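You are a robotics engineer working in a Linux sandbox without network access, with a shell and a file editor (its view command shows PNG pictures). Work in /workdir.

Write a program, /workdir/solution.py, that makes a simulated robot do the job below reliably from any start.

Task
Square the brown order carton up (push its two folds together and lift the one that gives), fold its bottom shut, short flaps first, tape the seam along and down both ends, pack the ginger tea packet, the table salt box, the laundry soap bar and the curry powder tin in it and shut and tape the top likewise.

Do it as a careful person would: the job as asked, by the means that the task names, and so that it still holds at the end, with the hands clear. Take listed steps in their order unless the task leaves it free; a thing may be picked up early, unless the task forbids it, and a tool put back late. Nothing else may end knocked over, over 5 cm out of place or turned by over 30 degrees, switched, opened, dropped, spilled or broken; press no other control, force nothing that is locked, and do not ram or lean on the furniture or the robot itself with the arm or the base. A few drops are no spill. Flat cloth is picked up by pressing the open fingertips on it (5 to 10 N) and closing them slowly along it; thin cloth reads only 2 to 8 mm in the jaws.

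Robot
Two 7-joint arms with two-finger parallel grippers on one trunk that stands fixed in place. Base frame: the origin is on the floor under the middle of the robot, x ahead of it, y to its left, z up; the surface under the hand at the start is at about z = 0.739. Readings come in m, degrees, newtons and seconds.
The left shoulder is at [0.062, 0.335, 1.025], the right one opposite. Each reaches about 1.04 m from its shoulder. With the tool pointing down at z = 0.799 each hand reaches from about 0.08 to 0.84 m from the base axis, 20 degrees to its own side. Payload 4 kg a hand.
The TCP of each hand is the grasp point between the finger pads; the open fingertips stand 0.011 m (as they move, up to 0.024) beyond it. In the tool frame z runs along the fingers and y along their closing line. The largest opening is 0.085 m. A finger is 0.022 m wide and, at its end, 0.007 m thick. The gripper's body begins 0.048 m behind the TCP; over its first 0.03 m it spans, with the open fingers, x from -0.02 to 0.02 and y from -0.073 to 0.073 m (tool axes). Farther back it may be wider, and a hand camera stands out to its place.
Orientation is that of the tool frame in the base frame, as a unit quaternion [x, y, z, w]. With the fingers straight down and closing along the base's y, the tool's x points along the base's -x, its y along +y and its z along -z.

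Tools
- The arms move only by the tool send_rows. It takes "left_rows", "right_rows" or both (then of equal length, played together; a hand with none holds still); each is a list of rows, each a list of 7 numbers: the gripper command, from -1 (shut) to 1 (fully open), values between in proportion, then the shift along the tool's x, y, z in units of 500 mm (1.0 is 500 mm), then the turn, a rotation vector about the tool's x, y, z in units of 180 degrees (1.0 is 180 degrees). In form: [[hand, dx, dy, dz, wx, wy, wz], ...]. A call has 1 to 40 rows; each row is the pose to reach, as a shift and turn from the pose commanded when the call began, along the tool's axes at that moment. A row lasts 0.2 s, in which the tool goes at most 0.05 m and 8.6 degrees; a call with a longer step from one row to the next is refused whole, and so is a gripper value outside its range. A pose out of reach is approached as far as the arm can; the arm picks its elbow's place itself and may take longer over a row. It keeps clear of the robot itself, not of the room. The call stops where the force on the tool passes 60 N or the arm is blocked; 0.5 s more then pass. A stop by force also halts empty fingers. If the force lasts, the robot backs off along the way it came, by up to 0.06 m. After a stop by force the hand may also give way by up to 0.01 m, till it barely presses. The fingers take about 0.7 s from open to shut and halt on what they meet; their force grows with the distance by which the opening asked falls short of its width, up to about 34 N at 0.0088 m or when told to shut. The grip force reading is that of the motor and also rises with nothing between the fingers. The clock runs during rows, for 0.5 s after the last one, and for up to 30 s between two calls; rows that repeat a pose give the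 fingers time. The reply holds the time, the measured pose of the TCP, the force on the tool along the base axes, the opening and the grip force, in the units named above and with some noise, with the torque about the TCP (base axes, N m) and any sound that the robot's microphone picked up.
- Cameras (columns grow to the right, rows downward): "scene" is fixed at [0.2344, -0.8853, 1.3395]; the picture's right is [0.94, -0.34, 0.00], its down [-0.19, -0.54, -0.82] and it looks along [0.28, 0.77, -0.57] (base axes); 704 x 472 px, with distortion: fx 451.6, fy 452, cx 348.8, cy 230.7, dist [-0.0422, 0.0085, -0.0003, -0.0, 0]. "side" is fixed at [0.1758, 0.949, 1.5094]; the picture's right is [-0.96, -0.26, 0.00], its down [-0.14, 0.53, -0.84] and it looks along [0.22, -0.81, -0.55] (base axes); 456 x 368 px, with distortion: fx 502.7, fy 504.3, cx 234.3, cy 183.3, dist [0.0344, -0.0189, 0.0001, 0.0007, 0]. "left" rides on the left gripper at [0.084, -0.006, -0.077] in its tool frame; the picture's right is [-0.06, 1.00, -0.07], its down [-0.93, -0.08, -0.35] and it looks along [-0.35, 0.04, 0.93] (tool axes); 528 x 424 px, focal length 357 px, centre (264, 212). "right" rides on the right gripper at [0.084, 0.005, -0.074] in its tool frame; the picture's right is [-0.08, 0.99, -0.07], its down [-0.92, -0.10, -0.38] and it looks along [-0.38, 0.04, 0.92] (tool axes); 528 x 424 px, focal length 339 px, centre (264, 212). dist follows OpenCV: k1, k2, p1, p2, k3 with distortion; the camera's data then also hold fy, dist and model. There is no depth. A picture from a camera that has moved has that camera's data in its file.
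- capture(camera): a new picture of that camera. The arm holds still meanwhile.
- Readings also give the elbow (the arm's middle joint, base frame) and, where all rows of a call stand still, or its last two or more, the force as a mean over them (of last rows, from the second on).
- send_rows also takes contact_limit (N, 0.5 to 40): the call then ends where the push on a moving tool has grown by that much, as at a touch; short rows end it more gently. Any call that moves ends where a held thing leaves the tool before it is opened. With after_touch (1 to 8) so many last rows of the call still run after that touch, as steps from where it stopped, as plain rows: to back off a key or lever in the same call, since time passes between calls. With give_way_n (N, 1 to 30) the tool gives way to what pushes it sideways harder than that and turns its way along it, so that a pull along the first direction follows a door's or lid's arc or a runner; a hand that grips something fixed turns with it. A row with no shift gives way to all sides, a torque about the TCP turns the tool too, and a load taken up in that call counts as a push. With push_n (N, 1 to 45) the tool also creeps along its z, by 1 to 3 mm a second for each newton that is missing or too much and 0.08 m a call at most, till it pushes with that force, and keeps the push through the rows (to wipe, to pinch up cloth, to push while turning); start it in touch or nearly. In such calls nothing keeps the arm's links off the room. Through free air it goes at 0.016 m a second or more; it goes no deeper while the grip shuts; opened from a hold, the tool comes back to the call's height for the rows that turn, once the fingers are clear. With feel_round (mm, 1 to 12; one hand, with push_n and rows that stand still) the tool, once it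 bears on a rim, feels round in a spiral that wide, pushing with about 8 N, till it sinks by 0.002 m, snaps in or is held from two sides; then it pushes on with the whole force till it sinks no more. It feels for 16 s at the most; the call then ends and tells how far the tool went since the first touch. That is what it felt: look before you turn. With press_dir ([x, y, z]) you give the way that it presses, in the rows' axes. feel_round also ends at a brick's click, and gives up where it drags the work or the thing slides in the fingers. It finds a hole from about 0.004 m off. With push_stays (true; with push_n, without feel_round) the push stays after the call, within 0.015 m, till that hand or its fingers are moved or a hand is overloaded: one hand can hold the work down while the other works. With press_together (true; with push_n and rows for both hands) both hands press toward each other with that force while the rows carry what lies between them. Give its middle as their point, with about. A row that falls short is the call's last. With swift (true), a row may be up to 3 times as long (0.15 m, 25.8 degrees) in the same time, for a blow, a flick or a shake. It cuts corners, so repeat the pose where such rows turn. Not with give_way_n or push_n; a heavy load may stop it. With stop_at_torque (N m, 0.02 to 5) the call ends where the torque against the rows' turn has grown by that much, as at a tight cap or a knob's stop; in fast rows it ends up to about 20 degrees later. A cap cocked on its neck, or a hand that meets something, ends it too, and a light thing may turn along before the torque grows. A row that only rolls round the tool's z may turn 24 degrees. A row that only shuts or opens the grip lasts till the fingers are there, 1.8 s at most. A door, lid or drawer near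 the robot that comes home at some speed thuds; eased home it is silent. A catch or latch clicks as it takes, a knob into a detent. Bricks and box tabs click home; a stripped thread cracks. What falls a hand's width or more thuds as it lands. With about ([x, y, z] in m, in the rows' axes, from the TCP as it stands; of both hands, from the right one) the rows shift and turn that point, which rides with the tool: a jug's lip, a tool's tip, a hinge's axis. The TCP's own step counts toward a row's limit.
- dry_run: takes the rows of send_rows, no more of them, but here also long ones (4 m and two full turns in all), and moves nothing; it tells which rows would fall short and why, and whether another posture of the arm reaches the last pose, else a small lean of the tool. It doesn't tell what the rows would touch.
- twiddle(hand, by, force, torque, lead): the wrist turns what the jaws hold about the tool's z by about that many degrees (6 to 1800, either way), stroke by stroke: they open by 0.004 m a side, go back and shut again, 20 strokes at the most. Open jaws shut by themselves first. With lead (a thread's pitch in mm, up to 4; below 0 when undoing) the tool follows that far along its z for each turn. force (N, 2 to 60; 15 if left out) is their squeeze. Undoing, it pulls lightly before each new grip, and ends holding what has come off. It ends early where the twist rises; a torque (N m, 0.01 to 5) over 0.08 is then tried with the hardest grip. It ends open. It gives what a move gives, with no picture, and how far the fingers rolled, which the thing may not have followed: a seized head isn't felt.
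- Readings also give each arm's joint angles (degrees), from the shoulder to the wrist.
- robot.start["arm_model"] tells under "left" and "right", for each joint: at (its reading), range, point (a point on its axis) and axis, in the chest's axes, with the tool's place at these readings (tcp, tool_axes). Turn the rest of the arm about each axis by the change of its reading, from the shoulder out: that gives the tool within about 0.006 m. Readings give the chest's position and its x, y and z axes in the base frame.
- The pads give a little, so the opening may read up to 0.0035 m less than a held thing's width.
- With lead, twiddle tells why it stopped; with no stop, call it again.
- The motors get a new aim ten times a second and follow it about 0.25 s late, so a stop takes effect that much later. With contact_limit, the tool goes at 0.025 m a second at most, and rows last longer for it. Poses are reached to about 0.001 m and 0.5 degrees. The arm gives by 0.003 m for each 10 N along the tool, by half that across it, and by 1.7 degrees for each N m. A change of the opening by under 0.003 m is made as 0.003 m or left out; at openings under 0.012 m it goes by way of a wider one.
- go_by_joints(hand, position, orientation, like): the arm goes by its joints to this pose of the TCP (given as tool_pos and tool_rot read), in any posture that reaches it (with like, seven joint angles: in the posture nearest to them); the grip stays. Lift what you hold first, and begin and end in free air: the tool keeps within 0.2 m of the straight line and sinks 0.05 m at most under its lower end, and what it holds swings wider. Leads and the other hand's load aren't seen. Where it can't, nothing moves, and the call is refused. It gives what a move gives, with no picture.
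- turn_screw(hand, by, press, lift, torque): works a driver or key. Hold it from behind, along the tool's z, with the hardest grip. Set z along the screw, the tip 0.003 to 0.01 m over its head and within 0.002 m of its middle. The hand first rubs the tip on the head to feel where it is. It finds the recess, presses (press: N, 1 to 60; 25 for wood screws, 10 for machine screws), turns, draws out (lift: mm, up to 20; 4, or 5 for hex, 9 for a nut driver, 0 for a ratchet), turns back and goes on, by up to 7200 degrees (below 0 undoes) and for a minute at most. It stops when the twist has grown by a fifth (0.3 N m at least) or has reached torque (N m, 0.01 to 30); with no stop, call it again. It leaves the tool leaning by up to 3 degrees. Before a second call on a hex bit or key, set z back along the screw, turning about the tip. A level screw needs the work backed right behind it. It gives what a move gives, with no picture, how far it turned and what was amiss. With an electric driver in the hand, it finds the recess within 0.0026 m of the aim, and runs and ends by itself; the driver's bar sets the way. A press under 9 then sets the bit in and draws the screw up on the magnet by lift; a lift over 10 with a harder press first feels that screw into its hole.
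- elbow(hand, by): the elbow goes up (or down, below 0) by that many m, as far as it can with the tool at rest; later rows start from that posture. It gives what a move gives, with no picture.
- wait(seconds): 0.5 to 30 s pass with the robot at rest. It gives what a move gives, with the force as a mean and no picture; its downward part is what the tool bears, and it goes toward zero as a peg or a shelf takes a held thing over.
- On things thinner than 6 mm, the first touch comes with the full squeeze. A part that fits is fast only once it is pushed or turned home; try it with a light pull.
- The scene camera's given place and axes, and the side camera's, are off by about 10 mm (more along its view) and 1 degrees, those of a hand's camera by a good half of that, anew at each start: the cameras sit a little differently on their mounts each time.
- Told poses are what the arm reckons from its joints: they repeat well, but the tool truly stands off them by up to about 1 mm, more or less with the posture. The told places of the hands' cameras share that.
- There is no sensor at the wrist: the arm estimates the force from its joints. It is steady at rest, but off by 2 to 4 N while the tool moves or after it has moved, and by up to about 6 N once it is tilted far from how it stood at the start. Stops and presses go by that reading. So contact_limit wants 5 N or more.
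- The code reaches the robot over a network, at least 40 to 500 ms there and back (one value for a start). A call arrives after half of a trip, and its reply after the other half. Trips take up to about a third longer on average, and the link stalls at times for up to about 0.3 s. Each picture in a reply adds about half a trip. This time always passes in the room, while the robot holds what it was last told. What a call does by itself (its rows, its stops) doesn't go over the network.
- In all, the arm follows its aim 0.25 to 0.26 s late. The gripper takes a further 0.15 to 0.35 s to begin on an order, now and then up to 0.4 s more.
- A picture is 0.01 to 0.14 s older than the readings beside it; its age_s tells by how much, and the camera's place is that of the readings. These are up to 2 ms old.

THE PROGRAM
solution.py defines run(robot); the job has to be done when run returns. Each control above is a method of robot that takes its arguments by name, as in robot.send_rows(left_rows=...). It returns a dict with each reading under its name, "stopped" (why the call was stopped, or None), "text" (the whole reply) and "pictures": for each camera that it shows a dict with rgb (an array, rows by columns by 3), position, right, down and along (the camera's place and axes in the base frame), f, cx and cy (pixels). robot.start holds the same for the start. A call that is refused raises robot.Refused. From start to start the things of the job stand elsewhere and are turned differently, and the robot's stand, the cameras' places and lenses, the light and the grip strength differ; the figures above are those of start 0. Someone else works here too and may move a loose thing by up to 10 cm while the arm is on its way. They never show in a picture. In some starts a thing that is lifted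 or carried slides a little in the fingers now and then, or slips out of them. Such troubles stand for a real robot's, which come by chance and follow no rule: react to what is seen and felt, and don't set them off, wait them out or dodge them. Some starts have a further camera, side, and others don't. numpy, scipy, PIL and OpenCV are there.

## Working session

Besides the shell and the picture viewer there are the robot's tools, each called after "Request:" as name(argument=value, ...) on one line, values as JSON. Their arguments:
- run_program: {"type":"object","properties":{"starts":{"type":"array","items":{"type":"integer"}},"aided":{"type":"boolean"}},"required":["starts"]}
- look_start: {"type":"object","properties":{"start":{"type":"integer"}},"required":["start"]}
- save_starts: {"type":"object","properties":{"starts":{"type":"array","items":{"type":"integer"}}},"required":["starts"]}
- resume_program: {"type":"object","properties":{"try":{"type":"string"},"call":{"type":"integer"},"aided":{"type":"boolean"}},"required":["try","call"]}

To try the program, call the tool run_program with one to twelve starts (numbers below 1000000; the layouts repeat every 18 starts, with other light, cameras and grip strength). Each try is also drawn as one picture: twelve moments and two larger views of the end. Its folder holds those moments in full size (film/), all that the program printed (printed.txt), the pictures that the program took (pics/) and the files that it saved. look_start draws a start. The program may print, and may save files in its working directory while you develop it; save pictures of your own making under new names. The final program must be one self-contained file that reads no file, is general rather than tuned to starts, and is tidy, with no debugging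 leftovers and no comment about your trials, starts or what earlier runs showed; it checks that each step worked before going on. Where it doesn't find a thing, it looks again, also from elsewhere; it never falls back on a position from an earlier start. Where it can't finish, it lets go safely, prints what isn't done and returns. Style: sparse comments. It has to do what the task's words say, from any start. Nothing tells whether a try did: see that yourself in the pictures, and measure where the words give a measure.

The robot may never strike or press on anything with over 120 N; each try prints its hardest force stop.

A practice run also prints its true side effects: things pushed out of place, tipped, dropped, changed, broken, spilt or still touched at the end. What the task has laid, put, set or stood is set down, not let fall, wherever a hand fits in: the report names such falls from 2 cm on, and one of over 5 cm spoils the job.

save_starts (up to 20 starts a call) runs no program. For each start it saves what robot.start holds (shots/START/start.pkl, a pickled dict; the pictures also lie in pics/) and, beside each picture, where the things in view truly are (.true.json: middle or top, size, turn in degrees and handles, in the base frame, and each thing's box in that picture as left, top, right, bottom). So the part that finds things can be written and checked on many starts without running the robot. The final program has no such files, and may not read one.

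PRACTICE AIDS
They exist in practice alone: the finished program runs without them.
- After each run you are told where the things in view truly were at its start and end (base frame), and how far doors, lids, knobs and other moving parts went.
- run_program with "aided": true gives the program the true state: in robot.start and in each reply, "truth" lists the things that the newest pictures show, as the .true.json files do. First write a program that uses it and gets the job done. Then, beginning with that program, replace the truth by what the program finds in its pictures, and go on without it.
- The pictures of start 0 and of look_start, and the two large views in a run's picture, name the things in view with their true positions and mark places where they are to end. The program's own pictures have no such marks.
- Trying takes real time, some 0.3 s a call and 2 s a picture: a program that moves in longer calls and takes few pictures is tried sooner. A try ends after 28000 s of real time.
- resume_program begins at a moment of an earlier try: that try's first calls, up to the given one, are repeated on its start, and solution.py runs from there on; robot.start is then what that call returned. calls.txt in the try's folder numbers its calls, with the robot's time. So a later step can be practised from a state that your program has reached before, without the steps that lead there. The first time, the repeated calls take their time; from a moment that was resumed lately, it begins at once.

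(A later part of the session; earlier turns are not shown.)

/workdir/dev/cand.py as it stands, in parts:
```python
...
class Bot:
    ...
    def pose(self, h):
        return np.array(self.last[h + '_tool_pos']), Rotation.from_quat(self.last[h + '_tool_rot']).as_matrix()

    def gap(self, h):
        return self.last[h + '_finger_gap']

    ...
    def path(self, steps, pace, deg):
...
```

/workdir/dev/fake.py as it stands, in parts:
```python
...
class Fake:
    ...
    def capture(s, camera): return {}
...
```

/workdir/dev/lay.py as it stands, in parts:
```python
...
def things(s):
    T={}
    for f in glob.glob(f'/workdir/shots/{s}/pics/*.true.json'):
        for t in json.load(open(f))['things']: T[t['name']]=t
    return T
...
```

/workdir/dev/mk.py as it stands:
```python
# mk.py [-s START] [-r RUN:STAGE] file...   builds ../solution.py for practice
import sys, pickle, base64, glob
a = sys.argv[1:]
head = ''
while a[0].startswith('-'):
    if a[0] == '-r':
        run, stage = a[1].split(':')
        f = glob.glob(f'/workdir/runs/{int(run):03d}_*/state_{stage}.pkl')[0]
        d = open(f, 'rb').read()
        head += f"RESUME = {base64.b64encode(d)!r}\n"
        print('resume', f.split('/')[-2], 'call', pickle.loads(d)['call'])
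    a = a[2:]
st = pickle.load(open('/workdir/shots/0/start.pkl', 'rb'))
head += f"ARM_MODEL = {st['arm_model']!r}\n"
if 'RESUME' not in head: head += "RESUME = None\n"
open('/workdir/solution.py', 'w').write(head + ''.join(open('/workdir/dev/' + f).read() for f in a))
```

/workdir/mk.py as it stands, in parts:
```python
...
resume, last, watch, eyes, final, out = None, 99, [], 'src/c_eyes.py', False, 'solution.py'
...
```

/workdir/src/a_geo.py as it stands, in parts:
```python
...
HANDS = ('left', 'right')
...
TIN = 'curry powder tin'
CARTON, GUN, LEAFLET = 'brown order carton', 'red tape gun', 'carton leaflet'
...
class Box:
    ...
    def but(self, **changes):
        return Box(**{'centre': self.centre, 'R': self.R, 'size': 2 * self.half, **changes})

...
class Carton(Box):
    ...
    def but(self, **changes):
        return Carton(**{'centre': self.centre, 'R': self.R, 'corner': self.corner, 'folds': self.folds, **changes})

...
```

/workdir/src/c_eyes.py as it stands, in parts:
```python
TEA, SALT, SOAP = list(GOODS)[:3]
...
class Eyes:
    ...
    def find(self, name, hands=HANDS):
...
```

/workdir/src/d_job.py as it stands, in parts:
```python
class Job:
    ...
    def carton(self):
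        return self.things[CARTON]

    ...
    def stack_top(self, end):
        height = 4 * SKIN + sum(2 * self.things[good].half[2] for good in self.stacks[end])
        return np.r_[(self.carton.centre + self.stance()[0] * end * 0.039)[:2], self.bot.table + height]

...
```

Request:
run_program(starts=[3071,3064,3066,3069], aided=true)

```text
start 3071: the program ran to its end; ended at 1232 s after 495 calls; force stops 0; side effects: order tea was dropped, not set down; order salt was dropped, not set down; order soap was dropped, not set down; order curry was dropped, not set down; ginger tea packet was let fall 15 cm into its place; table salt box was let fall 9 cm into its place; picture: runs/097_start3071/film.png
truly, at the start (base frame, m): brown order carton middle [0.49, -0.207, 0.75], turned -96.0 degrees; ginger tea packet middle [0.584, 0.015, 0.766], turned -77.0 degrees; brown order carton inside top [0.446, -0.202, 0.827], turned -96.0 degrees; table salt box middle [0.495, 0.212, 0.768], turned -65.0 degrees; laundry soap bar middle [0.476, 0.084, 0.765], turned 134.0 degrees; curry powder tin middle [0.657, -0.037, 0.769], turned 33.0 degrees; brown order carton back top flap middle [0.562, -0.366, 0.759], turned to 0.0 degrees (shut 90.0, open 0.0); brown order carton back wall middle [0.474, -0.356, 0.759], turned to 178.0 degrees (shut 90.0, open 0.0); brown order carton front top flap middle [0.578, -0.217, 0.75], turned to 0.0 degrees (shut 90.0, open 0.0); brown order carton back bottom flap middle [0.385, -0.347, 0.759], turned to 0.0 degrees (shut 90.0, open 0.0); brown order carton left top flap middle [0.578, -0.186, 0.757], turned to 0.0 degrees (shut 90.0, open 0.0); brown order carton left wall middle [0.493, -0.177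, 0.757], turned to 2.0 degrees (shut 90.0, open 0.0); brown order carton front bottom flap middle [0.402, -0.197, 0.75], turned to 0.0 degrees (shut 90.0, open 0.0); brown order carton left bottom flap middle [0.409, -0.168, 0.757], turned to 0.0 degrees (shut 90.0, open 0.0); carton leaflet middle [0.813, -0.23, 0.881], turned -95.0 degrees; red tape gun middle [0.446, -0.613, 0.777], turned 9.0 degrees
truly, at the end (base frame, m): brown order carton middle [0.48, -0.065, 0.801], turned 15.0 degrees; ginger tea packet middle [0.465, -0.149, 0.773], turned -76.0 degrees; brown order carton inside top [0.499, -0.139, 0.756], turned 15.0 degrees; table salt box middle [0.462, -0.15, 0.811], turned -75.0 degrees; laundry soap bar middle [0.533, -0.131, 0.773], turned 106.0 degrees; curry powder tin middle [0.514, -0.135, 0.808], turned 24.0 degrees; brown order carton front top flap middle [0.473, -0.04, 0.88], turned to -42.4 degrees (shut 90.0, open 0.0); brown order carton back top flap middle [0.527, -0.237, 0.88], turned to -42.3 degrees (shut 90.0, open 0.0); brown order carton left top flap middle [0.396, -0.166, 0.886], turned to -1.5 degrees (shut 90.0, open 0.0); brown order carton right top flap middle [0.605, -0.111, 0.886], turned to -1.5 degrees (shut 90.0, open 0.0); brown order carton back wall middle [0.521, -0.213, 0.801], turned to 91.2 degrees (shut 90.0, open 0.0); brown order carton left wall middle [0.397, -0.166, 0.801], turned to 88.8 degrees (shut 90.0, open 0.0); brown order carton right wall middle [0.604, -0.112, 0.801], turned to 88.8 degrees (shut 90.0, open 0.0); brown order carton left bottom flap middle [0.434, -0.155, 0.754], turned to 89.7 degrees (shut 90.0, open 0.0); brown order carton back bottom flap middle [0.511, -0.176, 0.75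], turned to 90.0 degrees (shut 90.0, open 0.0); brown order carton front bottom flap middle [0.489, -0.102, 0.75], turned to 90.0 degrees (shut 90.0, open 0.0)
truly, parts that move: brown order carton back top flap turns from 90 (shut) to 0 (open) degrees: 0 at the start, -79 to 4.2 on the way, -42.3 at the end; brown order carton back wall turns from 90 (shut) to 0 (open) degrees: 178 at the start, 48.2 to 178 on the way, 91.2 at the end; brown order carton front top flap turns from 90 (shut) to 0 (open) degrees: 0 at the start, -79 to 1.4 on the way, -42.4 at the end; brown order carton back bottom flap turns from 90 (shut) to 0 (open) degrees: 0 at the start, 0 to 90.3 on the way, 90 at the end; brown order carton left top flap turns from 90 (shut) to 0 (open) degrees: 0 at the start, -2.9 to 0.1 on the way, -1.5 at the end; brown order carton left wall turns from 90 (shut) to 0 (open) degrees: 2 at the start, 2 to 131.8 on the way, 88.8 at the end; brown order carton front bottom flap turns from 90 (shut) to 0 (open) degrees: 0 at the start, 0 to 90.5 on the way, 90 at the end; brown order carton left bottom flap turns from 90 (shut) to 0 (open) degrees: 0 at the start, -0.2 to 93.8 on the way, 89.7 at the end
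reached 11 pack the goods setbacks 6

start 3064: the program ran to its end; ended at 1291 s after 466 calls; force stops 0; side effects: order tea was dropped, not set down; order soap was dropped, not set down; order curry was dropped, not set down; ginger tea packet was let fall 19 cm into its place; laundry soap bar was let fall 15 cm into its place; curry powder tin was let fall 13 cm into its place; picture: runs/097_start3064/film.png
truly, at the start (base frame, m): brown order carton middle [0.524, -0.236, 0.738], turned -125.0 degrees; ginger tea packet middle [0.403, -0.032, 0.754], turned 13.0 degrees; brown order carton inside top [0.488, -0.21, 0.814], turned -125.0 degrees; table salt box middle [0.563, 0.045, 0.756], turned 36.0 degrees; laundry soap bar middle [0.346, -0.173, 0.753], turned -132.0 degrees; curry powder tin middle [0.617, -0.013, 0.757], turned 144.0 degrees; brown order carton back top flap middle [0.511, -0.409, 0.747], turned to 0.0 degrees (shut 90.0, open 0.0); brown order carton back wall middle [0.438, -0.358, 0.747], turned to 178.0 degrees (shut 90.0, open 0.0); brown order carton front top flap middle [0.597, -0.287, 0.738], turned to 0.0 degrees (shut 90.0, open 0.0); brown order carton left top flap middle [0.611, -0.26, 0.744], turned to 0.0 degrees (shut 90.0, open 0.0); brown order carton back bottom flap middle [0.365, -0.307, 0.747], turned to 0.0 degrees (shut 90.0, open 0.0); brown order carton left wall middle [0.541, -0.211, 0.744], turned to 2.0 degrees (shut 90.0, open 0.0); brown order carton front bottom flap middle [0.451, -0.185, 0.738], turned to 0.0 degrees (shut 90.0, open 0.0); brown order carton left bottom flap middle [0.472, -0.162, 0.744], turned to 0.0 degrees (shut 90.0, open 0.0); carton leaflet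 middle [0.793, -0.333, 0.869], turned -96.0 degrees; red tape gun middle [0.506, -0.734, 0.765], turned -28.0 degrees
truly, at the end (base frame, m): brown order carton middle [0.482, -0.066, 0.788], turned 11.0 degrees; ginger tea packet middle [0.466, -0.148, 0.761], turned -78.0 degrees; brown order carton inside top [0.496, -0.142, 0.744], turned 11.0 degrees; table salt box middle [0.73, 0.17, 0.756], turned 45.0 degrees; laundry soap bar middle [0.533, -0.134, 0.76], turned 102.0 degrees; curry powder tin middle [0.545, -0.135, 0.798], turned 113.0 degrees; brown order carton front top flap middle [0.477, -0.041, 0.867], turned to -42.7 degrees (shut 90.0, open 0.0); brown order carton back top flap middle [0.517, -0.242, 0.867], turned to -42.4 degrees (shut 90.0, open 0.0); brown order carton left top flap middle [0.391, -0.162, 0.873], turned to -1.4 degrees (shut 90.0, open 0.0); brown order carton right top flap middle [0.603, -0.121, 0.873], turned to -1.5 degrees (shut 90.0, open 0.0); brown order carton back wall middle [0.513, -0.217, 0.788], turned to 91.0 degrees (shut 90.0, open 0.0); brown order carton left wall middle [0.392, -0.161, 0.788], turned to 89.0 degrees (shut 90.0, open 0.0); brown order carton right wall middle [0.602, -0.122, 0.788], turned to 89.0 degrees (shut 90.0, open 0.0); brown order carton front bottom flap middle [0.489, -0.104, 0.738], turned to 90.0 degrees (shut 90.0, open 0.0); brown order carton back bottom flap middle [0.506, -0.179, 0.738], turned to 90.0 degrees (shut 90.0, open 0.0); brown order carton left bottom flap middle [0.43, -0.154, 0.741], turned to 89.7 degrees (shut 90.0, open 0.0)
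truly, parts that move: brown order carton back top flap turns from 90 (shut) to 0 (open) degrees: 0 at the start, -78.7 to 4.1 on the way, -42.4 at the end; brown order carton back wall turns from 90 (shut) to 0 (open) degrees: 178 at the start, 46.3 to 178 on the way, 91 at the end; brown order carton front top flap turns from 90 (shut) to 0 (open) degrees: 0 at the start, -79.3 to 1.5 on the way, -42.7 at the end; brown order carton left top flap turns from 90 (shut) to 0 (open) degrees: 0 at the start, -1.7 to 0.5 on the way, -1.4 at the end; brown order carton back bottom flap turns from 90 (shut) to 0 (open) degrees: 0 at the start, 0 to 90.3 on the way, 90 at the end; brown order carton left wall turns from 90 (shut) to 0 (open) degrees: 2 at the start, 2 to 133.7 on the way, 89 at the end; brown order carton front bottom flap turns from 90 (shut) to 0 (open) degrees: 0 at the start, 0 to 90.6 on the way, 90 at the end; brown order carton left bottom flap turns from 90 (shut) to 0 (open) degrees: 0 at the start, -0.2 to 94.6 on the way, 89.7 at the end
reached 11 pack the goods setbacks 5

start 3066: the program ran to its end; ended at 1099 s after 457 calls; force stops 0; side effects: order tea was dropped, not set down; order salt was dropped, not set down; order soap was dropped, not set down; ginger tea packet was let fall 17 cm into its place; table salt box was let fall 16 cm into its place; laundry soap bar was let fall 13 cm into its place; picture: runs/097_start3066/film.png
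truly, at the start (base frame, m): brown order carton middle [0.42, -0.046, 0.745], turned -95.0 degrees; ginger tea packet middle [0.264, 0.173, 0.761], turned 92.0 degrees; brown order carton inside top [0.375, -0.042, 0.822], turned -95.0 degrees; table salt box middle [0.597, 0.105, 0.763], turned -129.0 degrees; laundry soap bar middle [0.379, 0.14, 0.76], turned -148.0 degrees; curry powder tin middle [0.613, 0.211, 0.764], turned 2.0 degrees; brown order carton back top flap middle [0.495, -0.203, 0.754], turned to 0.0 degrees (shut 90.0, open 0.0); brown order carton front top flap middle [0.508, -0.054, 0.745], turned to 0.0 degrees (shut 90.0, open 0.0); brown order carton left top flap middle [0.507, -0.024, 0.751], turned to 0.0 degrees (shut 90.0, open 0.0); brown order carton right top flap middle [0.489, -0.233, 0.747], turned to -0.0 degrees (shut 90.0, open 0.0); brown order carton back wall middle [0.407, -0.196, 0.754], turned to 178.0 degrees (shut 90.0, open 0.0); brown order carton left wall middle [0.422, -0.016, 0.751], turned to 2.0 degrees (shut 90.0, open 0.0); brown order carton right wall middle [0.404, -0.226, 0.747], turned to 2.0 degrees (shut 90.0, open 0.0); carton leaflet middle [0.779, -0.025, 0.876], turned -87.0 degrees; brown order carton back bottom flap middle [0.318, -0.188, 0.754], turned to 0.0 degrees (shut 90.0, open 0.0); brown order carton front bottom flap middle [0.331, -0.039, 0.745], turned to 0.0 degrees (shut 90.0, open 0.0)
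truly, at the end (base frame, m): brown order carton middle [0.476, -0.059, 0.795], turned 15.0 degrees; ginger tea packet middle [0.463, -0.143, 0.77], turned 107.0 degrees; brown order carton inside top [0.496, -0.133, 0.751], turned 15.0 degrees; table salt box middle [0.484, -0.138, 0.804], turned 109.0 degrees; laundry soap bar middle [0.527, -0.125, 0.767], turned 110.0 degrees; curry powder tin middle [0.613, 0.211, 0.764], turned 2.0 degrees; brown order carton front top flap middle [0.47, -0.035, 0.875], turned to -41.3 degrees (shut 90.0, open 0.0); brown order carton back top flap middle [0.527, -0.231, 0.874], turned to -42.3 degrees (shut 90.0, open 0.0); brown order carton left top flap middle [0.394, -0.16, 0.88], turned to -1.0 degrees (shut 90.0, open 0.0); brown order carton right top flap middle [0.601, -0.105, 0.88], turned to 0.2 degrees (shut 90.0, open 0.0); brown order carton back wall middle [0.52, -0.206, 0.795], turned to 91.9 degrees (shut 90.0, open 0.0); brown order carton left wall middle [0.395, -0.16, 0.795], turned to 88.1 degrees (shut 90.0, open 0.0); brown order carton right wall middle [0.602, -0.105, 0.795], turned to 88.1 degrees (shut 90.0, open 0.0); brown order carton left bottom flap middle [0.432, -0.149, 0.749], turned to 89.8 degrees (shut 90.0, open 0.0); brown order carton back bottom flap middle [0.511, -0.169, 0.745], turned to 90.1 degrees (shut 90.0, open 0.0); brown order carton front bottom flap middle [0.486, -0.096, 0.745], turned to 90.1 degrees (shut 90.0, open 0.0)
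truly, parts that move: brown order carton back top flap turns from 90 (shut) to 0 (open) degrees: 0 at the start, -79.6 to 4.3 on the way, -42.3 at the end; brown order carton front top flap turns from 90 (shut) to 0 (open) degrees: 0 at the start, -77.9 to 1.6 on the way, -41.3 at the end; brown order carton left top flap turns from 90 (shut) to 0 (open) degrees: 0 at the start, -1.1 to 0.2 on the way, -1 at the end; brown order carton right top flap turns from 90 (shut) to 0 (open) degrees: -0 at the start, -0 to 0.2 on the way, 0.2 at the end; brown order carton back wall turns from 90 (shut) to 0 (open) degrees: 178 at the start, 47.3 to 178 on the way, 91.9 at the end; brown order carton left wall turns from 90 (shut) to 0 (open) degrees: 2 at the start, 2 to 132.7 on the way, 88.1 at the end; brown order carton right wall turns from 90 (shut) to 0 (open) degrees: 2 at the start, 2 to 132.7 on the way, 88.1 at the end; brown order carton back bottom flap turns from 90 (shut) to 0 (open) degrees: 0 at the start, -1.3 to 90.3 on the way, 90.1 at the end
reached 11 pack the goods setbacks 5

start 3069: the program ran to its end; ended at 1127 s after 518 calls; force stops 0; side effects: order salt was dropped, not set down; order soap was dropped, not set down; order curry was dropped, not set down; table salt box was let fall 10 cm into its place; laundry soap bar was let fall 12 cm into its place; curry powder tin was let fall 10 cm into its place; picture: runs/097_start3069/film.png
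truly, at the start (base frame, m): brown order carton middle [0.498, -0.246, 0.74], turned -104.0 degrees; ginger tea packet middle [0.623, -0.049, 0.756], turned -38.0 degrees; brown order carton inside top [0.455, -0.235, 0.816], turned -104.0 degrees; table salt box middle [0.452, 0.037, 0.758], turned -21.0 degrees; laundry soap bar middle [0.382, -0.066, 0.755], turned 120.0 degrees; curry powder tin middle [0.626, 0.094, 0.759], turned 11.0 degrees; brown order carton back wall middle [0.463, -0.392, 0.749], turned to 178.0 degrees (shut 90.0, open 0.0); brown order carton right wall middle [0.455, -0.421, 0.742], turned to 2.0 degrees (shut 90.0, open 0.0); brown order carton back bottom flap middle [0.376, -0.371, 0.749], turned to 0.0 degrees (shut 90.0, open 0.0); brown order carton back top flap middle [0.549, -0.413, 0.749], turned to 0.0 degrees (shut 90.0, open 0.0); brown order carton right bottom flap middle [0.373, -0.401, 0.742], turned to -0.0 degrees (shut 90.0, open 0.0); brown order carton right top flap middle [0.538, -0.441, 0.742], turned to -0.0 degrees (shut 90.0, open 0.0); red tape gun middle [0.448, -0.65, 0.767], turned -39.0 degrees; brown order carton front bottom flap middle [0.412, -0.225, 0.74], turned to 0.0 degrees (shut 90.0, open 0.0); brown order carton front top flap middle [0.585, -0.267, 0.74], turned to 0.0 degrees (shut 90.0, open 0.0); brown order carton left wall middle [0.506, -0.217, 0.746], turned to 2.0 degrees (shut 90.0, open 0.0)
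truly, at the end (base frame, m): brown order carton middle [0.477, -0.073, 0.791], turned 19.0 degrees; ginger tea packet middle [0.75, 0.02, 0.756], turned -45.0 degrees; brown order carton inside top [0.502, -0.146, 0.746], turned 19.0 degrees; table salt box middle [0.465, -0.16, 0.765], turned -71.0 degrees; laundry soap bar middle [0.539, -0.134, 0.762], turned 109.0 degrees; curry powder tin middle [0.547, -0.13, 0.8], turned -66.0 degrees; brown order carton front top flap middle [0.469, -0.049, 0.869], turned to -42.5 degrees (shut 90.0, open 0.0); brown order carton back top flap middle [0.536, -0.243, 0.869], turned to -42.7 degrees (shut 90.0, open 0.0); brown order carton left top flap middle [0.401, -0.182, 0.875], turned to -1.3 degrees (shut 90.0, open 0.0); brown order carton right top flap middle [0.604, -0.11, 0.875], turned to -1.4 degrees (shut 90.0, open 0.0); brown order carton back wall middle [0.527, -0.219, 0.79], turned to 89.8 degrees (shut 90.0, open 0.0); brown order carton left wall middle [0.402, -0.182, 0.79], turned to 90.2 degrees (shut 90.0, open 0.0); brown order carton right wall middle [0.603, -0.111, 0.79], turned to 90.2 degrees (shut 90.0, open 0.0); brown order carton front bottom flap middle [0.49, -0.109, 0.74], turned to 89.9 degrees (shut 90.0, open 0.0); brown order carton back bottom flap middle [0.515, -0.183, 0.74], turned to 89.9 degrees (shut 90.0, open 0.0); brown order carton left bottom flap middle [0.438, -0.169, 0.743], turned to 89.7 degrees (shut 90.0, open 0.0)
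truly, parts that move: brown order carton back wall turns from 90 (shut) to 0 (open) degrees: 178 at the start, 47.2 to 178 on the way, 89.8 at the end; brown order carton right wall turns from 90 (shut) to 0 (open) degrees: 2 at the start, 2 to 132.8 on the way, 90.2 at the end; brown order carton back bottom flap turns from 90 (shut) to 0 (open) degrees: 0 at the start, 0 to 90.3 on the way, 89.9 at the end; brown order carton back top flap turns from 90 (shut) to 0 (open) degrees: 0 at the start, -79.9 to 4.9 on the way, -42.7 at the end; brown order carton right bottom flap turns from 90 (shut) to 0 (open) degrees: -0 at the start, -0.1 to 93.9 on the way, 89.7 at the end; brown order carton right top flap turns from 90 (shut) to 0 (open) degrees: -0 at the start, -2.1 to -0 on the way, -1.4 at the end; brown order carton front bottom flap turns from 90 (shut) to 0 (open) degrees: 0 at the start, -1.4 to 90.6 on the way, 89.9 at the end; brown order carton front top flap turns from 90 (shut) to 0 (open) degrees: 0 at the start, -80 to 1.2 on the way, -42.5 at the end
reached 11 pack the goods setbacks 5
```

```bash
cd /workdir && for s in 3071 3064 3066 3069; do echo "## $s"; sed -n '/===== 11/,$p' $(find runs/097_start$s -name log.txt) | grep -E "PEER|Setback|FAILED|seize:bot.move|put:bot.att" | sed 's/np.float64//g; s/ginger //; s/table salt box/salt/; s/laundry soap bar/soap/; s/curry powder //' | cut -c1-175; done
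```

```text
## 3071
356 873s seize:bot.move(take, pace=0.015, contact   |l F[ 0  0 -1] gap64 g0  
Setback: the left hand lost what it held
  PEER tea packet foot [ 0.464 -0.151  0.756] score 1.0 [ 0.463 -0.153  0.774] -73 [0.095 0.05  0.036]
  PEER tea packet foot [ 0.54  -0.131  0.756] score 1.0 [ 0.463 -0.153  0.774] -73 [0.095 0.05  0.036]
  PEER truth [[0.463, -0.153, 0.774], -72.0, 0]
377 924s seize:bot.move(take, pace=0.015, contact   |l F[ 1 -1  2] gap64 g0  
381 943s put:bot.attempt(raised(place, -0.001),   |l F[ 0 -1  1] gap50 g4  
394 972s seize:bot.move(take, pace=0.015, contact   |l F[-1 -1  1] gap60 g0  
Setback: the left hand lost what it held
  PEER soap foot [ 0.462 -0.151  0.792] score 0.57 [ 0.53  -0.145  0.842] -75 [0.046 0.034 0.1  ]
  PEER soap foot [ 0.537 -0.13   0.756] score 1.0 [ 0.537 -0.131  0.773] -75 [0.1   0.046 0.034]
  PEER truth [[0.537, -0.131, 0.773], 105.0, 0]
412 1024s seize:bot.move(take, pace=0.015, contact   |l F[ 0 -2  0] gap60 g0  
416 1043s put:bot.attempt(raised(place, -0.001),   |l F[-2 -1  5] gap46 g19 d[ 0 -1  2]  
428 1072s seize:bot.move(take, pace=0.015, contact   |l F[ 0 -1  1] gap66 g0  
Setback: the left hand lost what it held
  PEER salt foot [ 0.463 -0.148  0.792] score 0.99 [ 0.461 -0.148  0.812] -77 [0.085 0.052 0.04 ]
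  PEER salt foot [ 0.538 -0.129  0.79 ] score 1.0 [ 0.46  -0.148  0.81 ] -77 [0.085 0.052 0.04 ]
  PEER truth [[0.461, -0.148, 0.811], -77.0, 0]
448 1122s seize:bot.move(take, pace=0.015, contact   |l F[ 1 -2  1] gap66 g0  
452 1138s put:bot.attempt(raised(place, -0.001),   |l F[-1  0  1] gap52 g4  
466 1167s seize:bot.move(take, pace=0.015, contact   |l F[-1 -2  0] gap64 g0  
Setback: the left hand lost what it held
  PEER tin foot [ 0.463 -0.148  0.832] score 0.98 [ 0.509 -0.136  0.853] -75 [0.05  0.05  0.042]
  PEER tin foot [ 0.538 -0.129  0.79 ] score 0.92 [ 0.511 -0.135  0.811] -75 [0.05  0.05  0.042]
  PEER truth [[0.514, -0.135, 0.808], 24.0, 11]
Setback: the tin has moved
FAILED Traceback (most recent call last):
## 3064
350 950s seize:bot.move(take, pace=0.015, contact   |r F[ 0 -2 -1] gap64 g0 d[ 0  0 -2]  
Setback: the right hand lost what it held
  PEER tea packet foot [ 0.462 -0.151  0.743] score 0.92 [ 0.455 -0.15   0.761] -78 [0.095 0.05  0.036]
  PEER tea packet foot [ 0.537 -0.132  0.743] score 0.92 [ 0.455 -0.15   0.761] -78 [0.095 0.05  0.036]
  PEER truth [[0.454, -0.15, 0.761], -78.0, 0]
370 1004s seize:bot.move(take, pace=0.015, contact   |l F[-1 -1 -2] gap64 g0 d[  0   0 101] q[47 51 -7 58  6 71 25] stopped in row 9 (left hand): the force on the tool changed
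Setback: stopped in row 9 (left hand): the force on the tool changed by as much as was asked; the commanded pose now lies on the row's line, as far along as the tool got
  PEER tea packet foot [ 0.462 -0.151  0.743] score 0.98 [ 0.455 -0.15   0.761] -78 [0.095 0.05  0.036]
  PEER tea packet foot [ 0.537 -0.132  0.743] score 0.98 [ 0.455 -0.15   0.761] -78 [0.095 0.05  0.036]
  PEER truth [[0.454, -0.15, 0.761], -78.0, 0]
385 1045s seize:bot.move(take, pace=0.015, contact   |l F[ 0 -1  2] gap64 g0  
390 1065s put:bot.attempt(raised(place, -0.001),   |l F[0 0 1] gap49 g10  
404 1104s seize:bot.move(take, pace=0.015, contact   |l F[-1 -1  1] gap60 g0  
Setback: the left hand lost what it held
  PEER soap foot [ 0.455 -0.154  0.779] score 0.62 [ 0.528 -0.133  0.802] -77 [0.1   0.034 0.046]
  PEER soap foot [ 0.531 -0.137  0.743] score 1.0 [ 0.532 -0.138  0.76 ] -77 [0.1   0.046 0.034]
  PEER truth [[0.531, -0.138, 0.76], 103.0, 0]
422 1157s seize:bot.move(take, pace=0.015, contact   |l F[-2  0  2] gap60 g0 d[ 1 -1 10] q[ 52  60  22  59 -25  61  48] stopped in row 15 (left hand): the force on the tool ch
Setback: stopped in row 15 (left hand): the force on the tool changed by as much as was asked; the commanded pose now lies on the row's line, as far along as the tool got
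  PEER soap foot [ 0.457 -0.153  0.779] score 0.55 [ 0.526 -0.153  0.829] -78 [0.046 0.034 0.1  ]
  PEER soap foot [ 0.533 -0.136  0.743] score 1.0 [ 0.533 -0.138  0.76 ] -78 [0.1   0.046 0.034]
  PEER truth [[0.532, -0.137, 0.76], 102.0, 0]
436 1203s seize:bot.move(take, pace=0.015, contact   |l F[-2  0  0] gap60 g0 d[3 0 2]  
441 1224s put:bot.attempt(raised(place, -0.001),   |l F[-2  0  4] gap46 g19 d[0 0 3]  
453 1260s seize:bot.move(take, pace=0.015, contact   |l F[-1  0  0] gap64 g0  
Setback: the left hand lost what it held
FAILED Traceback (most recent call last):
## 3066
354 836s seize:bot.move(take, pace=0.015, contact   |r F[0 0 0] gap64 g0 d[-1  0 -2]  
Setback: the right hand lost what it held
  PEER tea packet foot [ 0.461 -0.142  0.75 ] score 0.89 [ 0.463 -0.142  0.768] -73 [0.095 0.05  0.036]
  PEER tea packet foot [ 0.537 -0.122  0.75 ] score 0.89 [ 0.463 -0.142  0.768] -73 [0.095 0.05  0.036]
  PEER truth [[0.463, -0.142, 0.768], 108.0, 0]
374 886s seize:bot.move(take, pace=0.015, contact   |l F[3 1 0] gap64 g0  
378 902s put:bot.attempt(raised(place, -0.001),   |l F[0 1 2] gap50 g8  
393 935s seize:bot.move(take, pace=0.015, contact   |r F[3 0 0] gap60 g0  
Setback: the right hand lost what it held
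  PEER soap foot [ 0.46  -0.143  0.786] score 0.8 [ 0.518 -0.141  0.836] -73 [0.046 0.034 0.1  ]
  PEER soap foot [ 0.536 -0.123  0.75 ] score 1.0 [ 0.519 -0.127  0.767] -73 [0.1   0.046 0.034]
  PEER truth [[0.521, -0.128, 0.766], 107.0, 7]
413 992s seize:bot.move(take, pace=0.015, contact   |l F[0 1 9] gap62 g9 d[ 1 -1  7]  
Setback: the left hand lost what it held
  PEER soap foot [ 0.46  -0.143  0.786] score 0.81 [ 0.52  -0.14   0.836] -71 [0.046 0.034 0.1  ]
  PEER soap foot [ 0.536 -0.123  0.75 ] score 1.0 [ 0.521 -0.127  0.767] -71 [0.1   0.046 0.034]
  PEER truth [[0.522, -0.127, 0.767], 109.0, 7]
428 1034s seize:bot.move(take, pace=0.015, contact   |l F[0 2 0] gap60 g0 d[ 4  2 10] q[ 54  58  25  64 -27  59  44] stopped in row 15 (left hand): the force on the tool chang
Setback: stopped in row 15 (left hand): the force on the tool changed by as much as was asked; the commanded pose now lies on the row's line, as far along as the tool got
445 1073s seize:bot.move(take, pace=0.015, contact   |l F[1 0 0] gap66 g0  
Setback: the left hand lost what it held
FAILED Traceback (most recent call last):
## 3069
382 828s seize:bot.move(take, pace=0.015, contact   |l F[ 0  0 -1] gap66 g0  
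Setback: the left hand lost what it held
  PEER salt foot [ 0.466 -0.158  0.745] score 1.0 [ 0.465 -0.158  0.765] -71 [0.085 0.052 0.04 ]
  PEER salt foot [ 0.539 -0.13   0.745] score 1.0 [ 0.465 -0.158  0.765] -71 [0.085 0.052 0.04 ]
  PEER truth [[0.465, -0.158, 0.765], -71.0, 0]
406 881s seize:bot.move(take, pace=0.015, contact   |l F[ 2 -1  0] gap66 g1 d[2 1 0]  
410 897s put:bot.attempt(raised(place, -0.001),   |l F[ 1 -1  0] gap52 g10  
426 928s seize:bot.move(take, pace=0.015, contact   |l F[ 1  1 -1] gap60 g0  
Setback: the left hand lost what it held
  PEER soap foot [ 0.466 -0.16   0.785] score 0.58 [ 0.528 -0.146  0.802] -75 [0.1   0.046 0.034]
  PEER soap foot [ 0.539 -0.134  0.745] score 0.98 [ 0.532 -0.138  0.762] -75 [0.1   0.046 0.034]
  PEER truth [[0.533, -0.138, 0.762], 105.0, 0]
450 981s seize:bot.move(take, pace=0.015, contact   |l F[0 0 0] gap60 g0  
454 998s put:bot.attempt(raised(place, -0.001),   |l F[-1  1  2] gap46 g16  
470 1029s seize:bot.move(take, pace=0.015, contact   |l F[ 2 -1  0] gap64 g0  
Setback: the left hand lost what it held
  PEER tin foot [ 0.466 -0.16   0.785] score 0.79 [ 0.547 -0.13   0.806] -70 [0.05  0.05  0.042]
  PEER tin foot [ 0.54  -0.134  0.779] score 0.78 [ 0.549 -0.129  0.8  ] -70 [0.05  0.05  0.042]
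  PEER truth [[0.547, -0.13, 0.8], -66.0, 0]
492 1076s seize:bot.move(take, pace=0.015, contact   |l F[ 0 -1  1] gap64 g0 d[ 0  0 67] q[42 50  2 60 -7 62 33] stopped in row 12 (left hand): the force on the tool changed b
Setback: stopped in row 12 (left hand): the force on the tool changed by as much as was asked; the commanded pose now lies on the row's line, as far along as the tool got
  PEER tin foot [ 0.466 -0.16   0.785] score 0.83 [ 0.546 -0.13   0.806] -70 [0.05  0.05  0.042]
  PEER tin foot [ 0.54  -0.134  0.779] score 0.81 [ 0.548 -0.13   0.8  ] -70 [0.05  0.05  0.042]
  PEER truth [[0.547, -0.13, 0.8], -66.0, 0]
508 1110s seize:bot.move(take, pace=0.015, contact   |l F[-2  0  0] gap64 g0 d[ 1  1 67] q[ 50  50  20  60 -23  64  42] stopped in row 12 (left hand): the force on the tool ch
Setback: stopped in row 12 (left hand): the force on the tool changed by as much as was asked; the commanded pose now lies on the row's line, as far along as the tool got
FAILED Traceback (most recent call last):
```

```bash
cd /workdir && python3 - <<'EOF'
import glob,os
calls=[l.split() for l in open('runs/096_start3071/calls.txt')]
caps=[int(c[0]) for c in calls if c[-1]=='capture']
pics=sorted(os.path.basename(p) for p in glob.glob('runs/096_start3071/pics/*.png') if not os.path.basename(p).startswith('000'))
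print(len(caps),len(pics))
print([(c,p) for c,p in zip(caps[::-1],pics[::-1])][10:20])
print([' '.join(c) for c in calls[430:450]])
EOF
cat dev/x_edge.py | head -40; find runs/097_start3071 -name 'state_1[12]_*'
```

```text
99 99
[(473, '531_right.png'), (471, '529_right.png'), (469, '526_right.png'), (448, '504_right.png'), (447, '503_left.png'), (444, '500_right.png'), (443, '499_left.png'), (431, '487_left.png'), (428, '483_left.png'), (426, '481_right.png')]
['431 1097.1 s capture', '432 1101.7 s send_rows', '433 1107.6 s send_rows', '434 1110.5 s send_rows', '435 1115.1 s send_rows', '436 1116.0 s send_rows', '437 1123.5 s send_rows', '438 1125.4 s send_rows', '439 1128.8 s send_rows', '440 1129.7 s send_rows', '441 1133.1 s send_rows', '442 1137.3 s send_rows', '443 1137.5 s capture', '444 1137.8 s capture', '445 1139.7 s send_rows', '446 1141.0 s send_rows', '447 1141.2 s capture', '448 1141.6 s capture', '449 1147.4 s send_rows', '450 1152.8 s send_rows']

def steps(self):
    bot, eyes = self.bot, self.eyes
    bot.table = 0.734
    self.things[CARTON] = Carton(np.array([0.499, -0.138, 0.787]), turn(Z, 15), 90, ((90, 90), (90, 90)))
    self.station, self.gun_style = self.carton.centre, GRASPS[0]
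    for h in HANDS: eyes.fix[h] += FIX[h]; eyes.tint[h] += TINT[h]
    eyes.look_round()
    eyes.find(LEAFLET, ['right'])
    self.things[GUN] = self.gun_place = Box((0.648, -0.617, 0.763), turn(Z, 16), GUN_SIZE)
    return [('gun', self.return_gun, self.gun_is_back)]
Job.steps = steps
_run = run
def run(robot):
    pics = {h: robot.capture(camera=h)['pictures'][h] for h in HANDS}
    robot.start['pictures'] = pics
    robot.start.setdefault('arm_model', ARM_MODEL)
    _run(robot)
ARM_MODEL = {'left': {'at': [17.25, 21.72, -20.4, 79.95, 7.52, 79.67, 142.45], 'range': [[-175.0, 175.0], [-126.0, 126.0], [-175.0, 175.0], [2.0, 145.0], [-175.0, 175.0], [-117.0, 117.0], [-175.0, 175.0]], 'point': [[0.06, 0.33, -0.1284], [0.0616, 0.3351, 0.0], [0.1378, 0.3181, 0.1954], [0.2084, 0.2899, 0.3917], [0.367, 0.1595, 0.3551], [0.4494, 0.0957, 0.3361], [0.4492, 0.0955, 0.1687]], 'axis': [[0.0, 0.0, -1.0], [0.2966, 0.955, 0.0], [0.3534, -0.1098, 0.929], [0.5873, 0.799, -0.129], [0.7786, -0.6013, -0.1795], [0.6111, 0.7915, -0.0003], [-0.0004, -0.0001, -1.0]], 'slides': [False, False, False, False, False, False, False], 'tcp': [0.4491, 0.0955, 0.0266], 'tool_axes': [[-1.0, 0.0021, 0.0004], [0.0021, 1.0, -0.0001], [-0.0004, -0.0001, -1.0]]}, 'right': {'at': [-39.35, 37.59, -82.44, 89.36, 37.43, 85.89, 135.85], 'range': [[-175.0, 175.0], [-126.0, 126.0], [-175.0, 175.0], [2.0, 145.0], [-175.0, 175.0], [-117.0, 117.0], [-175.0, 175.0]], 'point': [[0.06, -0.33, -0.1284], [0.0566, -0.3342, 0.0], [0.1518, -0.4205, 0.1667], [0.2477, -0.498, 0.3373], [0.3932, -0.3491, 0.3263], [0.4688, -0.2752, 0.3187], [0.4689, -0.2753, 0.1513]], 'axis': [[0.0, 0.0, 1.0], [0.6341, 0.7732, 0.0], [-0.4716, 0.3868, -0.7924], [-0.524, 0.5998, 0.6047], [-0.7144, -0.6961, 0.0713], [-0.698, 0.7161, -0.0021], [-0.0016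, 0.0013, 1.0]], 'slides': [False, False, False, False, False, False, False], 'tcp': [0.4692, -0.2755, 0.0092], 'tool_axes': [[-1.0, -0.002, -0.0016], [-0.002, 1.0, -0.0013], [0.0016, -0.0013, -1.0]]}}
TRIES = 3
FIX = {'left': [0.0016665726357194752, -0.0015072969946083147, 0.01664510633176146, 0.01287811701707614, 0.0008869470683654254, 0.004174923351036343], 'right': [-0.0017411599392377403, -0.00870920106702754, -0.007829055677050091, 0.0061899176731409775, -0.010002111605394439, 0.0073024140397334935]}
TINT = {'left': [0.04693676948547362, 0.08081334114074706], 'right': [-0.027806262969970713, 0.04260223388671874]}
runs/097_start3071/state_11_350.pkl
```

```bash
cd /workdir && cat > dev/x_real.py <<'EOF'

_steps = Job.steps
def steps(self):
    bot = self.bot
    bot.last = bot.robot.wait(seconds=0.5)
    bot.aim = {h: bot.pose(h) for h in HANDS}
    bot.jaw = {h: bot.gap(h) for h in HANDS}
    self.eyes.find(CARTON)
    self.loose, self.stacks, self.retakes = [TIN], {1: [TEA, SALT], -1: [SOAP]}, {TIN: 2}
    self.things[TIN] = self.things[TIN].but(centre=self.stack_top(-1))
    for n in (TEA, SALT, SOAP): self.things[n] = self.things[n].but(centre=self.carton.centre)
    return _steps(self)
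Job.steps = steps
EOF
./mk.py -r 097_3071:11 -l 11 dev/x_real.py
```

```text
resume /workdir/runs/097_start3071/state_11_350.pkl
```

Request:
resume_program(try="096_start3071", call=444, aided=true)

```text
start 3071: the program ran to its end; ended at 1195 s after 26 calls; force stops 0; side effects: order curry was dropped, not set down; curry powder tin was let fall 10 cm into its place; picture: runs/098_start3071/film.png
truly, at the start (base frame, m): brown order carton middle [0.49, -0.207, 0.75], turned -96.0 degrees; ginger tea packet middle [0.584, 0.015, 0.766], turned -77.0 degrees; brown order carton inside top [0.446, -0.202, 0.827], turned -96.0 degrees; table salt box middle [0.495, 0.212, 0.768], turned -65.0 degrees; laundry soap bar middle [0.476, 0.084, 0.765], turned 134.0 degrees; curry powder tin middle [0.657, -0.037, 0.769], turned 33.0 degrees; brown order carton back top flap middle [0.562, -0.366, 0.759], turned to 0.0 degrees (shut 90.0, open 0.0); brown order carton back wall middle [0.474, -0.356, 0.759], turned to 178.0 degrees (shut 90.0, open 0.0); brown order carton front top flap middle [0.578, -0.217, 0.75], turned to 0.0 degrees (shut 90.0, open 0.0); brown order carton back bottom flap middle [0.385, -0.347, 0.759], turned to 0.0 degrees (shut 90.0, open 0.0); brown order carton left top flap middle [0.578, -0.186, 0.757], turned to 0.0 degrees (shut 90.0, open 0.0); brown order carton left wall middle [0.493, -0.177, 0.757], turned to 2.0 degrees (shut 90.0, open 0.0); brown order carton front bottom flap middle [0.402, -0.197, 0.75], turned to 0.0 degrees (shut 90.0, open 0.0); brown order carton left bottom flap middle [0.409, -0.168, 0.757], turned to 0.0 degrees (shut 90.0, open 0.0); carton leaflet middle [0.813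, -0.23, 0.881], turned -95.0 degrees; red tape gun middle [0.446, -0.613, 0.777], turned 9.0 degrees
truly, at the end (base frame, m): brown order carton middle [0.473, -0.032, 0.801], turned 13.0 degrees; ginger tea packet middle [0.456, -0.115, 0.773], turned -77.0 degrees; brown order carton inside top [0.49, -0.106, 0.756], turned 13.0 degrees; table salt box middle [0.453, -0.116, 0.811], turned -77.0 degrees; laundry soap bar middle [0.528, -0.098, 0.772], turned 103.0 degrees; curry powder tin middle [0.528, -0.101, 0.81], turned 3.0 degrees; brown order carton front top flap middle [0.467, -0.007, 0.88], turned to -40.9 degrees (shut 90.0, open 0.0); brown order carton back top flap middle [0.517, -0.205, 0.88], turned to -41.8 degrees (shut 90.0, open 0.0); brown order carton left top flap middle [0.387, -0.131, 0.886], turned to -1.5 degrees (shut 90.0, open 0.0); brown order carton right top flap middle [0.597, -0.081, 0.886], turned to -1.5 degrees (shut 90.0, open 0.0); brown order carton back wall middle [0.511, -0.18, 0.801], turned to 91.2 degrees (shut 90.0, open 0.0); brown order carton left wall middle [0.388, -0.131, 0.801], turned to 88.8 degrees (shut 90.0, open 0.0); brown order carton right wall middle [0.596, -0.081, 0.801], turned to 88.8 degrees (shut 90.0, open 0.0); brown order carton back bottom flap middle [0.502, -0.143, 0.75], turned to 90.0 degrees (shut 90.0, open 0.0); brown order carton left bottom flap middle [0.425, -0.121, 0.754], turned to 89.7 degrees (shut 90.0, open 0.0); brown order carton front bottom flap middle [0.482, -0.069, 0.75], turned to 90.0 degrees (shut 90.0, open 0.0)
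truly, parts that move: brown order carton back top flap turns from 90 (shut) to 0 (open) degrees: 0 at the start, -78.3 to 3.8 on the way, -41.8 at the end; brown order carton back wall turns from 90 (shut) to 0 (open) degrees: 178 at the start, 47.1 to 178 on the way, 91.2 at the end; brown order carton front top flap turns from 90 (shut) to 0 (open) degrees: 0 at the start, -76.2 to 1.8 on the way, -40.9 at the end; brown order carton back bottom flap turns from 90 (shut) to 0 (open) degrees: 0 at the start, 0 to 90.3 on the way, 90 at the end; brown order carton left top flap turns from 90 (shut) to 0 (open) degrees: 0 at the start, -3.3 to 0.3 on the way, -1.5 at the end; brown order carton left wall turns from 90 (shut) to 0 (open) degrees: 2 at the start, 2 to 132.9 on the way, 88.8 at the end; brown order carton front bottom flap turns from 90 (shut) to 0 (open) degrees: 0 at the start, 0 to 90.5 on the way, 90 at the end; brown order carton left bottom flap turns from 90 (shut) to 0 (open) degrees: 0 at the start, -0.2 to 93.8 on the way, 89.7 at the end
reached 12 end setbacks 0
```

```bash
cd /workdir && cat $(find runs/098_start3071 -name log.txt) | cut -c1-150 | tail -26
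```

```text
351 1139s steps: wait   
352 1140s steps:travel   |l F[-2  0  1] gap85 g0 q[ -2  24 -16  86 -40  70  94]  
353 1142s steps:travel   |r F[1 1 4] gap85 g0 q[-80  17 -59 105 -31  70 102]  
   find 355 s63 f86 brown orde err [-0.7 -0.1 -2.4] dy-0.1 corner 88.3 folds [ 90.  90.  -0. -40.] | ftf:-41 btf:-42 rw:89 fbf:90 rbf:90 bbf:90 [0.47,
===== 11 pack the goods call 355 cpu 2
356 1147s look_for:travel   |r F[0 0 1] gap85 g0 q[-28  23 -27  44  13 100  -7]  
357 1149s look_for:travel   |l F[ 0 -1  0] gap85 g0 q[ 27  36 -12  58 -12  82  70]  
   best transfer motion [(1, ('left', 0, 5, -76))] 
359 1152s seize:travel   |l F[0 1 0] gap64 g0 q[40 45  0 38 -3 93 36]  
   confirm 360 curry powd s98
361 1162s seize:bot.move(take, pace=0.015, contact   |l F[-4 -2  3] gap64 g0  
362 1164s seize:bot.grip(**{h: squeeze})   |l F[-3 -2  1] gap50 g5  
363 1169s lift:self.bot.move([raised(take, z) for   |l F[ 0 -1 -1] gap50 g5  
364 1170s put:travel   |l F[0 0 0] gap50 g5 q[41 45  0 48 -3 83 35]  
365 1178s put:bot.attempt(raised(place, -0.001),   |l F[ 0 -2  2] gap50 g5  
366 1179s let_go:bot.grip(**{h: opening})   |l F[ 0 -2  1] gap57 g0  
367 1182s let_go:bot.move(raised(place, height), pa   |l F[ 0 -1 -1] gap58 g0  
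368 1185s pack:travel   |l F[-3 -2  2] gap85 g0 q[-13  21 -25  90 -38  68  94]  
369 1189s pack:travel   |r F[0 2 4] gap85 g0 q[-78  19 -64 104 -28  68  98]  
   find 371 s64 f84 brown orde err [-0.6  0.3 -2.4] dy0.1 corner 88.3 folds [ 90.  90.  -0. -40.] | ftf:-41 btf:-42 rw:89 fbf:90 lbf:90 bbf:90 [0.473,
372 1192s achieve:travel   |l F[-2 -2  1] gap85 g0 q[-14  22 -25  90 -38  68  94]  
373 1193s achieve:travel   |r F[0 0 3] gap85 g0 q[-77  20 -64 104 -28  68  98]  
   find 375 s64 f84 brown orde err [-0.4  0.1 -2.4] dy0.2 corner 88.4 folds [ 90.  90.  -0. -40.] | ftf:-41 btf:-42 rw:89 bbf:90 lbf:90 fbf:90 [0.473,
===== 12 end call 375 cpu 4
376 shot ftf:-41 btf:-42 rw:89 bbf:90 lbf:90 fbf:90 [0.473, -0.032, 0.801] y13.0 t90
```

```bash
cd /workdir && cat > solution.py <<'EOF'
def run(robot):
    r = robot.start
    print('at call', r.get('left_finger_gap'), r.get('left_grip_force'), r.get('left_tool_pos'), r.get('stopped'), r.get('heard'))
    for i in range(8):
        r = robot.wait(seconds=0.5)
        print(r['left_finger_gap'], r['left_grip_force'], end=' | ')
    r = robot.capture(camera='left')
    t = r['truth']
    import re
    print(re.findall(r"'name': 'curry powder tin'.{0,90}", str(t))[:1])
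EOF
```

```text
(no output)
```

Request:
resume_program(try="096_start3071", call=438, aided=true)

```text
start 3071: the program ran to its end; ended at 1136 s after 9 calls; force stops 0; side effects: order curry is still touched; picture: runs/099_start3071/film.png
truly, at the start (base frame, m): brown order carton middle [0.49, -0.207, 0.75], turned -96.0 degrees; ginger tea packet middle [0.584, 0.015, 0.766], turned -77.0 degrees; brown order carton inside top [0.446, -0.202, 0.827], turned -96.0 degrees; table salt box middle [0.495, 0.212, 0.768], turned -65.0 degrees; laundry soap bar middle [0.476, 0.084, 0.765], turned 134.0 degrees; curry powder tin middle [0.657, -0.037, 0.769], turned 33.0 degrees; brown order carton back top flap middle [0.562, -0.366, 0.759], turned to 0.0 degrees (shut 90.0, open 0.0); brown order carton back wall middle [0.474, -0.356, 0.759], turned to 178.0 degrees (shut 90.0, open 0.0); brown order carton front top flap middle [0.578, -0.217, 0.75], turned to 0.0 degrees (shut 90.0, open 0.0); brown order carton back bottom flap middle [0.385, -0.347, 0.759], turned to 0.0 degrees (shut 90.0, open 0.0); brown order carton left top flap middle [0.578, -0.186, 0.757], turned to 0.0 degrees (shut 90.0, open 0.0); brown order carton left wall middle [0.493, -0.177, 0.757], turned to 2.0 degrees (shut 90.0, open 0.0); brown order carton front bottom flap middle [0.402, -0.197, 0.75], turned to 0.0 degrees (shut 90.0, open 0.0); brown order carton left bottom flap middle [0.409, -0.168, 0.757], turned to 0.0 degrees (shut 90.0, open 0.0); carton leaflet middle [0.813, -0.23, 0.881], turned -95.0 degrees; red tape gun middle [0.446, -0.613, 0.777], turned 9.0 degrees
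truly, at the end (base frame, m): brown order carton middle [0.47, -0.033, 0.801], turned 14.0 degrees; ginger tea packet middle [0.453, -0.117, 0.773], turned -76.0 degrees; brown order carton inside top [0.488, -0.108, 0.756], turned 14.0 degrees; table salt box middle [0.451, -0.118, 0.811], turned -77.0 degrees; laundry soap bar middle [0.527, -0.099, 0.772], turned 104.0 degrees; curry powder tin middle [0.526, -0.094, 0.901], turned 5.0 degrees; brown order carton right top flap middle [0.594, -0.081, 0.886], turned to -1.5 degrees (shut 90.0, open 0.0); brown order carton front top flap middle [0.464, -0.009, 0.88], turned to -40.9 degrees (shut 90.0, open 0.0); brown order carton back top flap middle [0.516, -0.207, 0.88], turned to -41.8 degrees (shut 90.0, open 0.0); brown order carton right wall middle [0.594, -0.082, 0.801], turned to 88.8 degrees (shut 90.0, open 0.0); brown order carton left top flap middle [0.385, -0.134, 0.886], turned to -1.5 degrees (shut 90.0, open 0.0); brown order carton back wall middle [0.51, -0.182, 0.801], turned to 91.2 degrees (shut 90.0, open 0.0); brown order carton right bottom flap middle [0.557, -0.092, 0.754], turned to 89.8 degrees (shut 90.0, open 0.0); brown order carton front bottom flap middle [0.479, -0.071, 0.75], turned to 90.1 degrees (shut 90.0, open 0.0); brown order carton back bottom flap middle [0.501, -0.145, 0.75], turned to 90.1 degrees (shut 90.0, open 0.0); brown order carton left wall middle [0.386, -0.134, 0.801], turned to 88.8 degrees (shut 90.0, open 0.0)
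truly, parts that move: brown order carton back top flap turns from 90 (shut) to 0 (open) degrees: 0 at the start, -78.3 to 3.8 on the way, -41.8 at the end; brown order carton back wall turns from 90 (shut) to 0 (open) degrees: 178 at the start, 47.1 to 178 on the way, 91.2 at the end; brown order carton front top flap turns from 90 (shut) to 0 (open) degrees: 0 at the start, -76.2 to 1.8 on the way, -40.9 at the end; brown order carton back bottom flap turns from 90 (shut) to 0 (open) degrees: 0 at the start, 0 to 90.3 on the way, 90.1 at the end; brown order carton left top flap turns from 90 (shut) to 0 (open) degrees: 0 at the start, -3.3 to 0.3 on the way, -1.5 at the end; brown order carton left wall turns from 90 (shut) to 0 (open) degrees: 2 at the start, 2 to 132.9 on the way, 88.8 at the end; brown order carton front bottom flap turns from 90 (shut) to 0 (open) degrees: 0 at the start, 0 to 90.5 on the way, 90.1 at the end; brown order carton left bottom flap turns from 90 (shut) to 0 (open) degrees: 0 at the start, -0.2 to 93.8 on the way, 89.7 at the end
at call 0.0493 3.6 [0.5262, -0.0922, 0.9227] None None
0.0493 3.2 | 0.0493 3.7 | 0.0493 3.5 | 0.0493 3.3 | 0.0493 3.9 | 0.0493 4.1 | 0.0493 3.3 | 0.0493 3.5 | ["'name': 'curry powder tin', 'centre': [0.527, -0.094, 0.901], 'size': [0.05, 0.05, 0.042], 'yaw': 5.0, 'tilt': 0, 'f"]
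```

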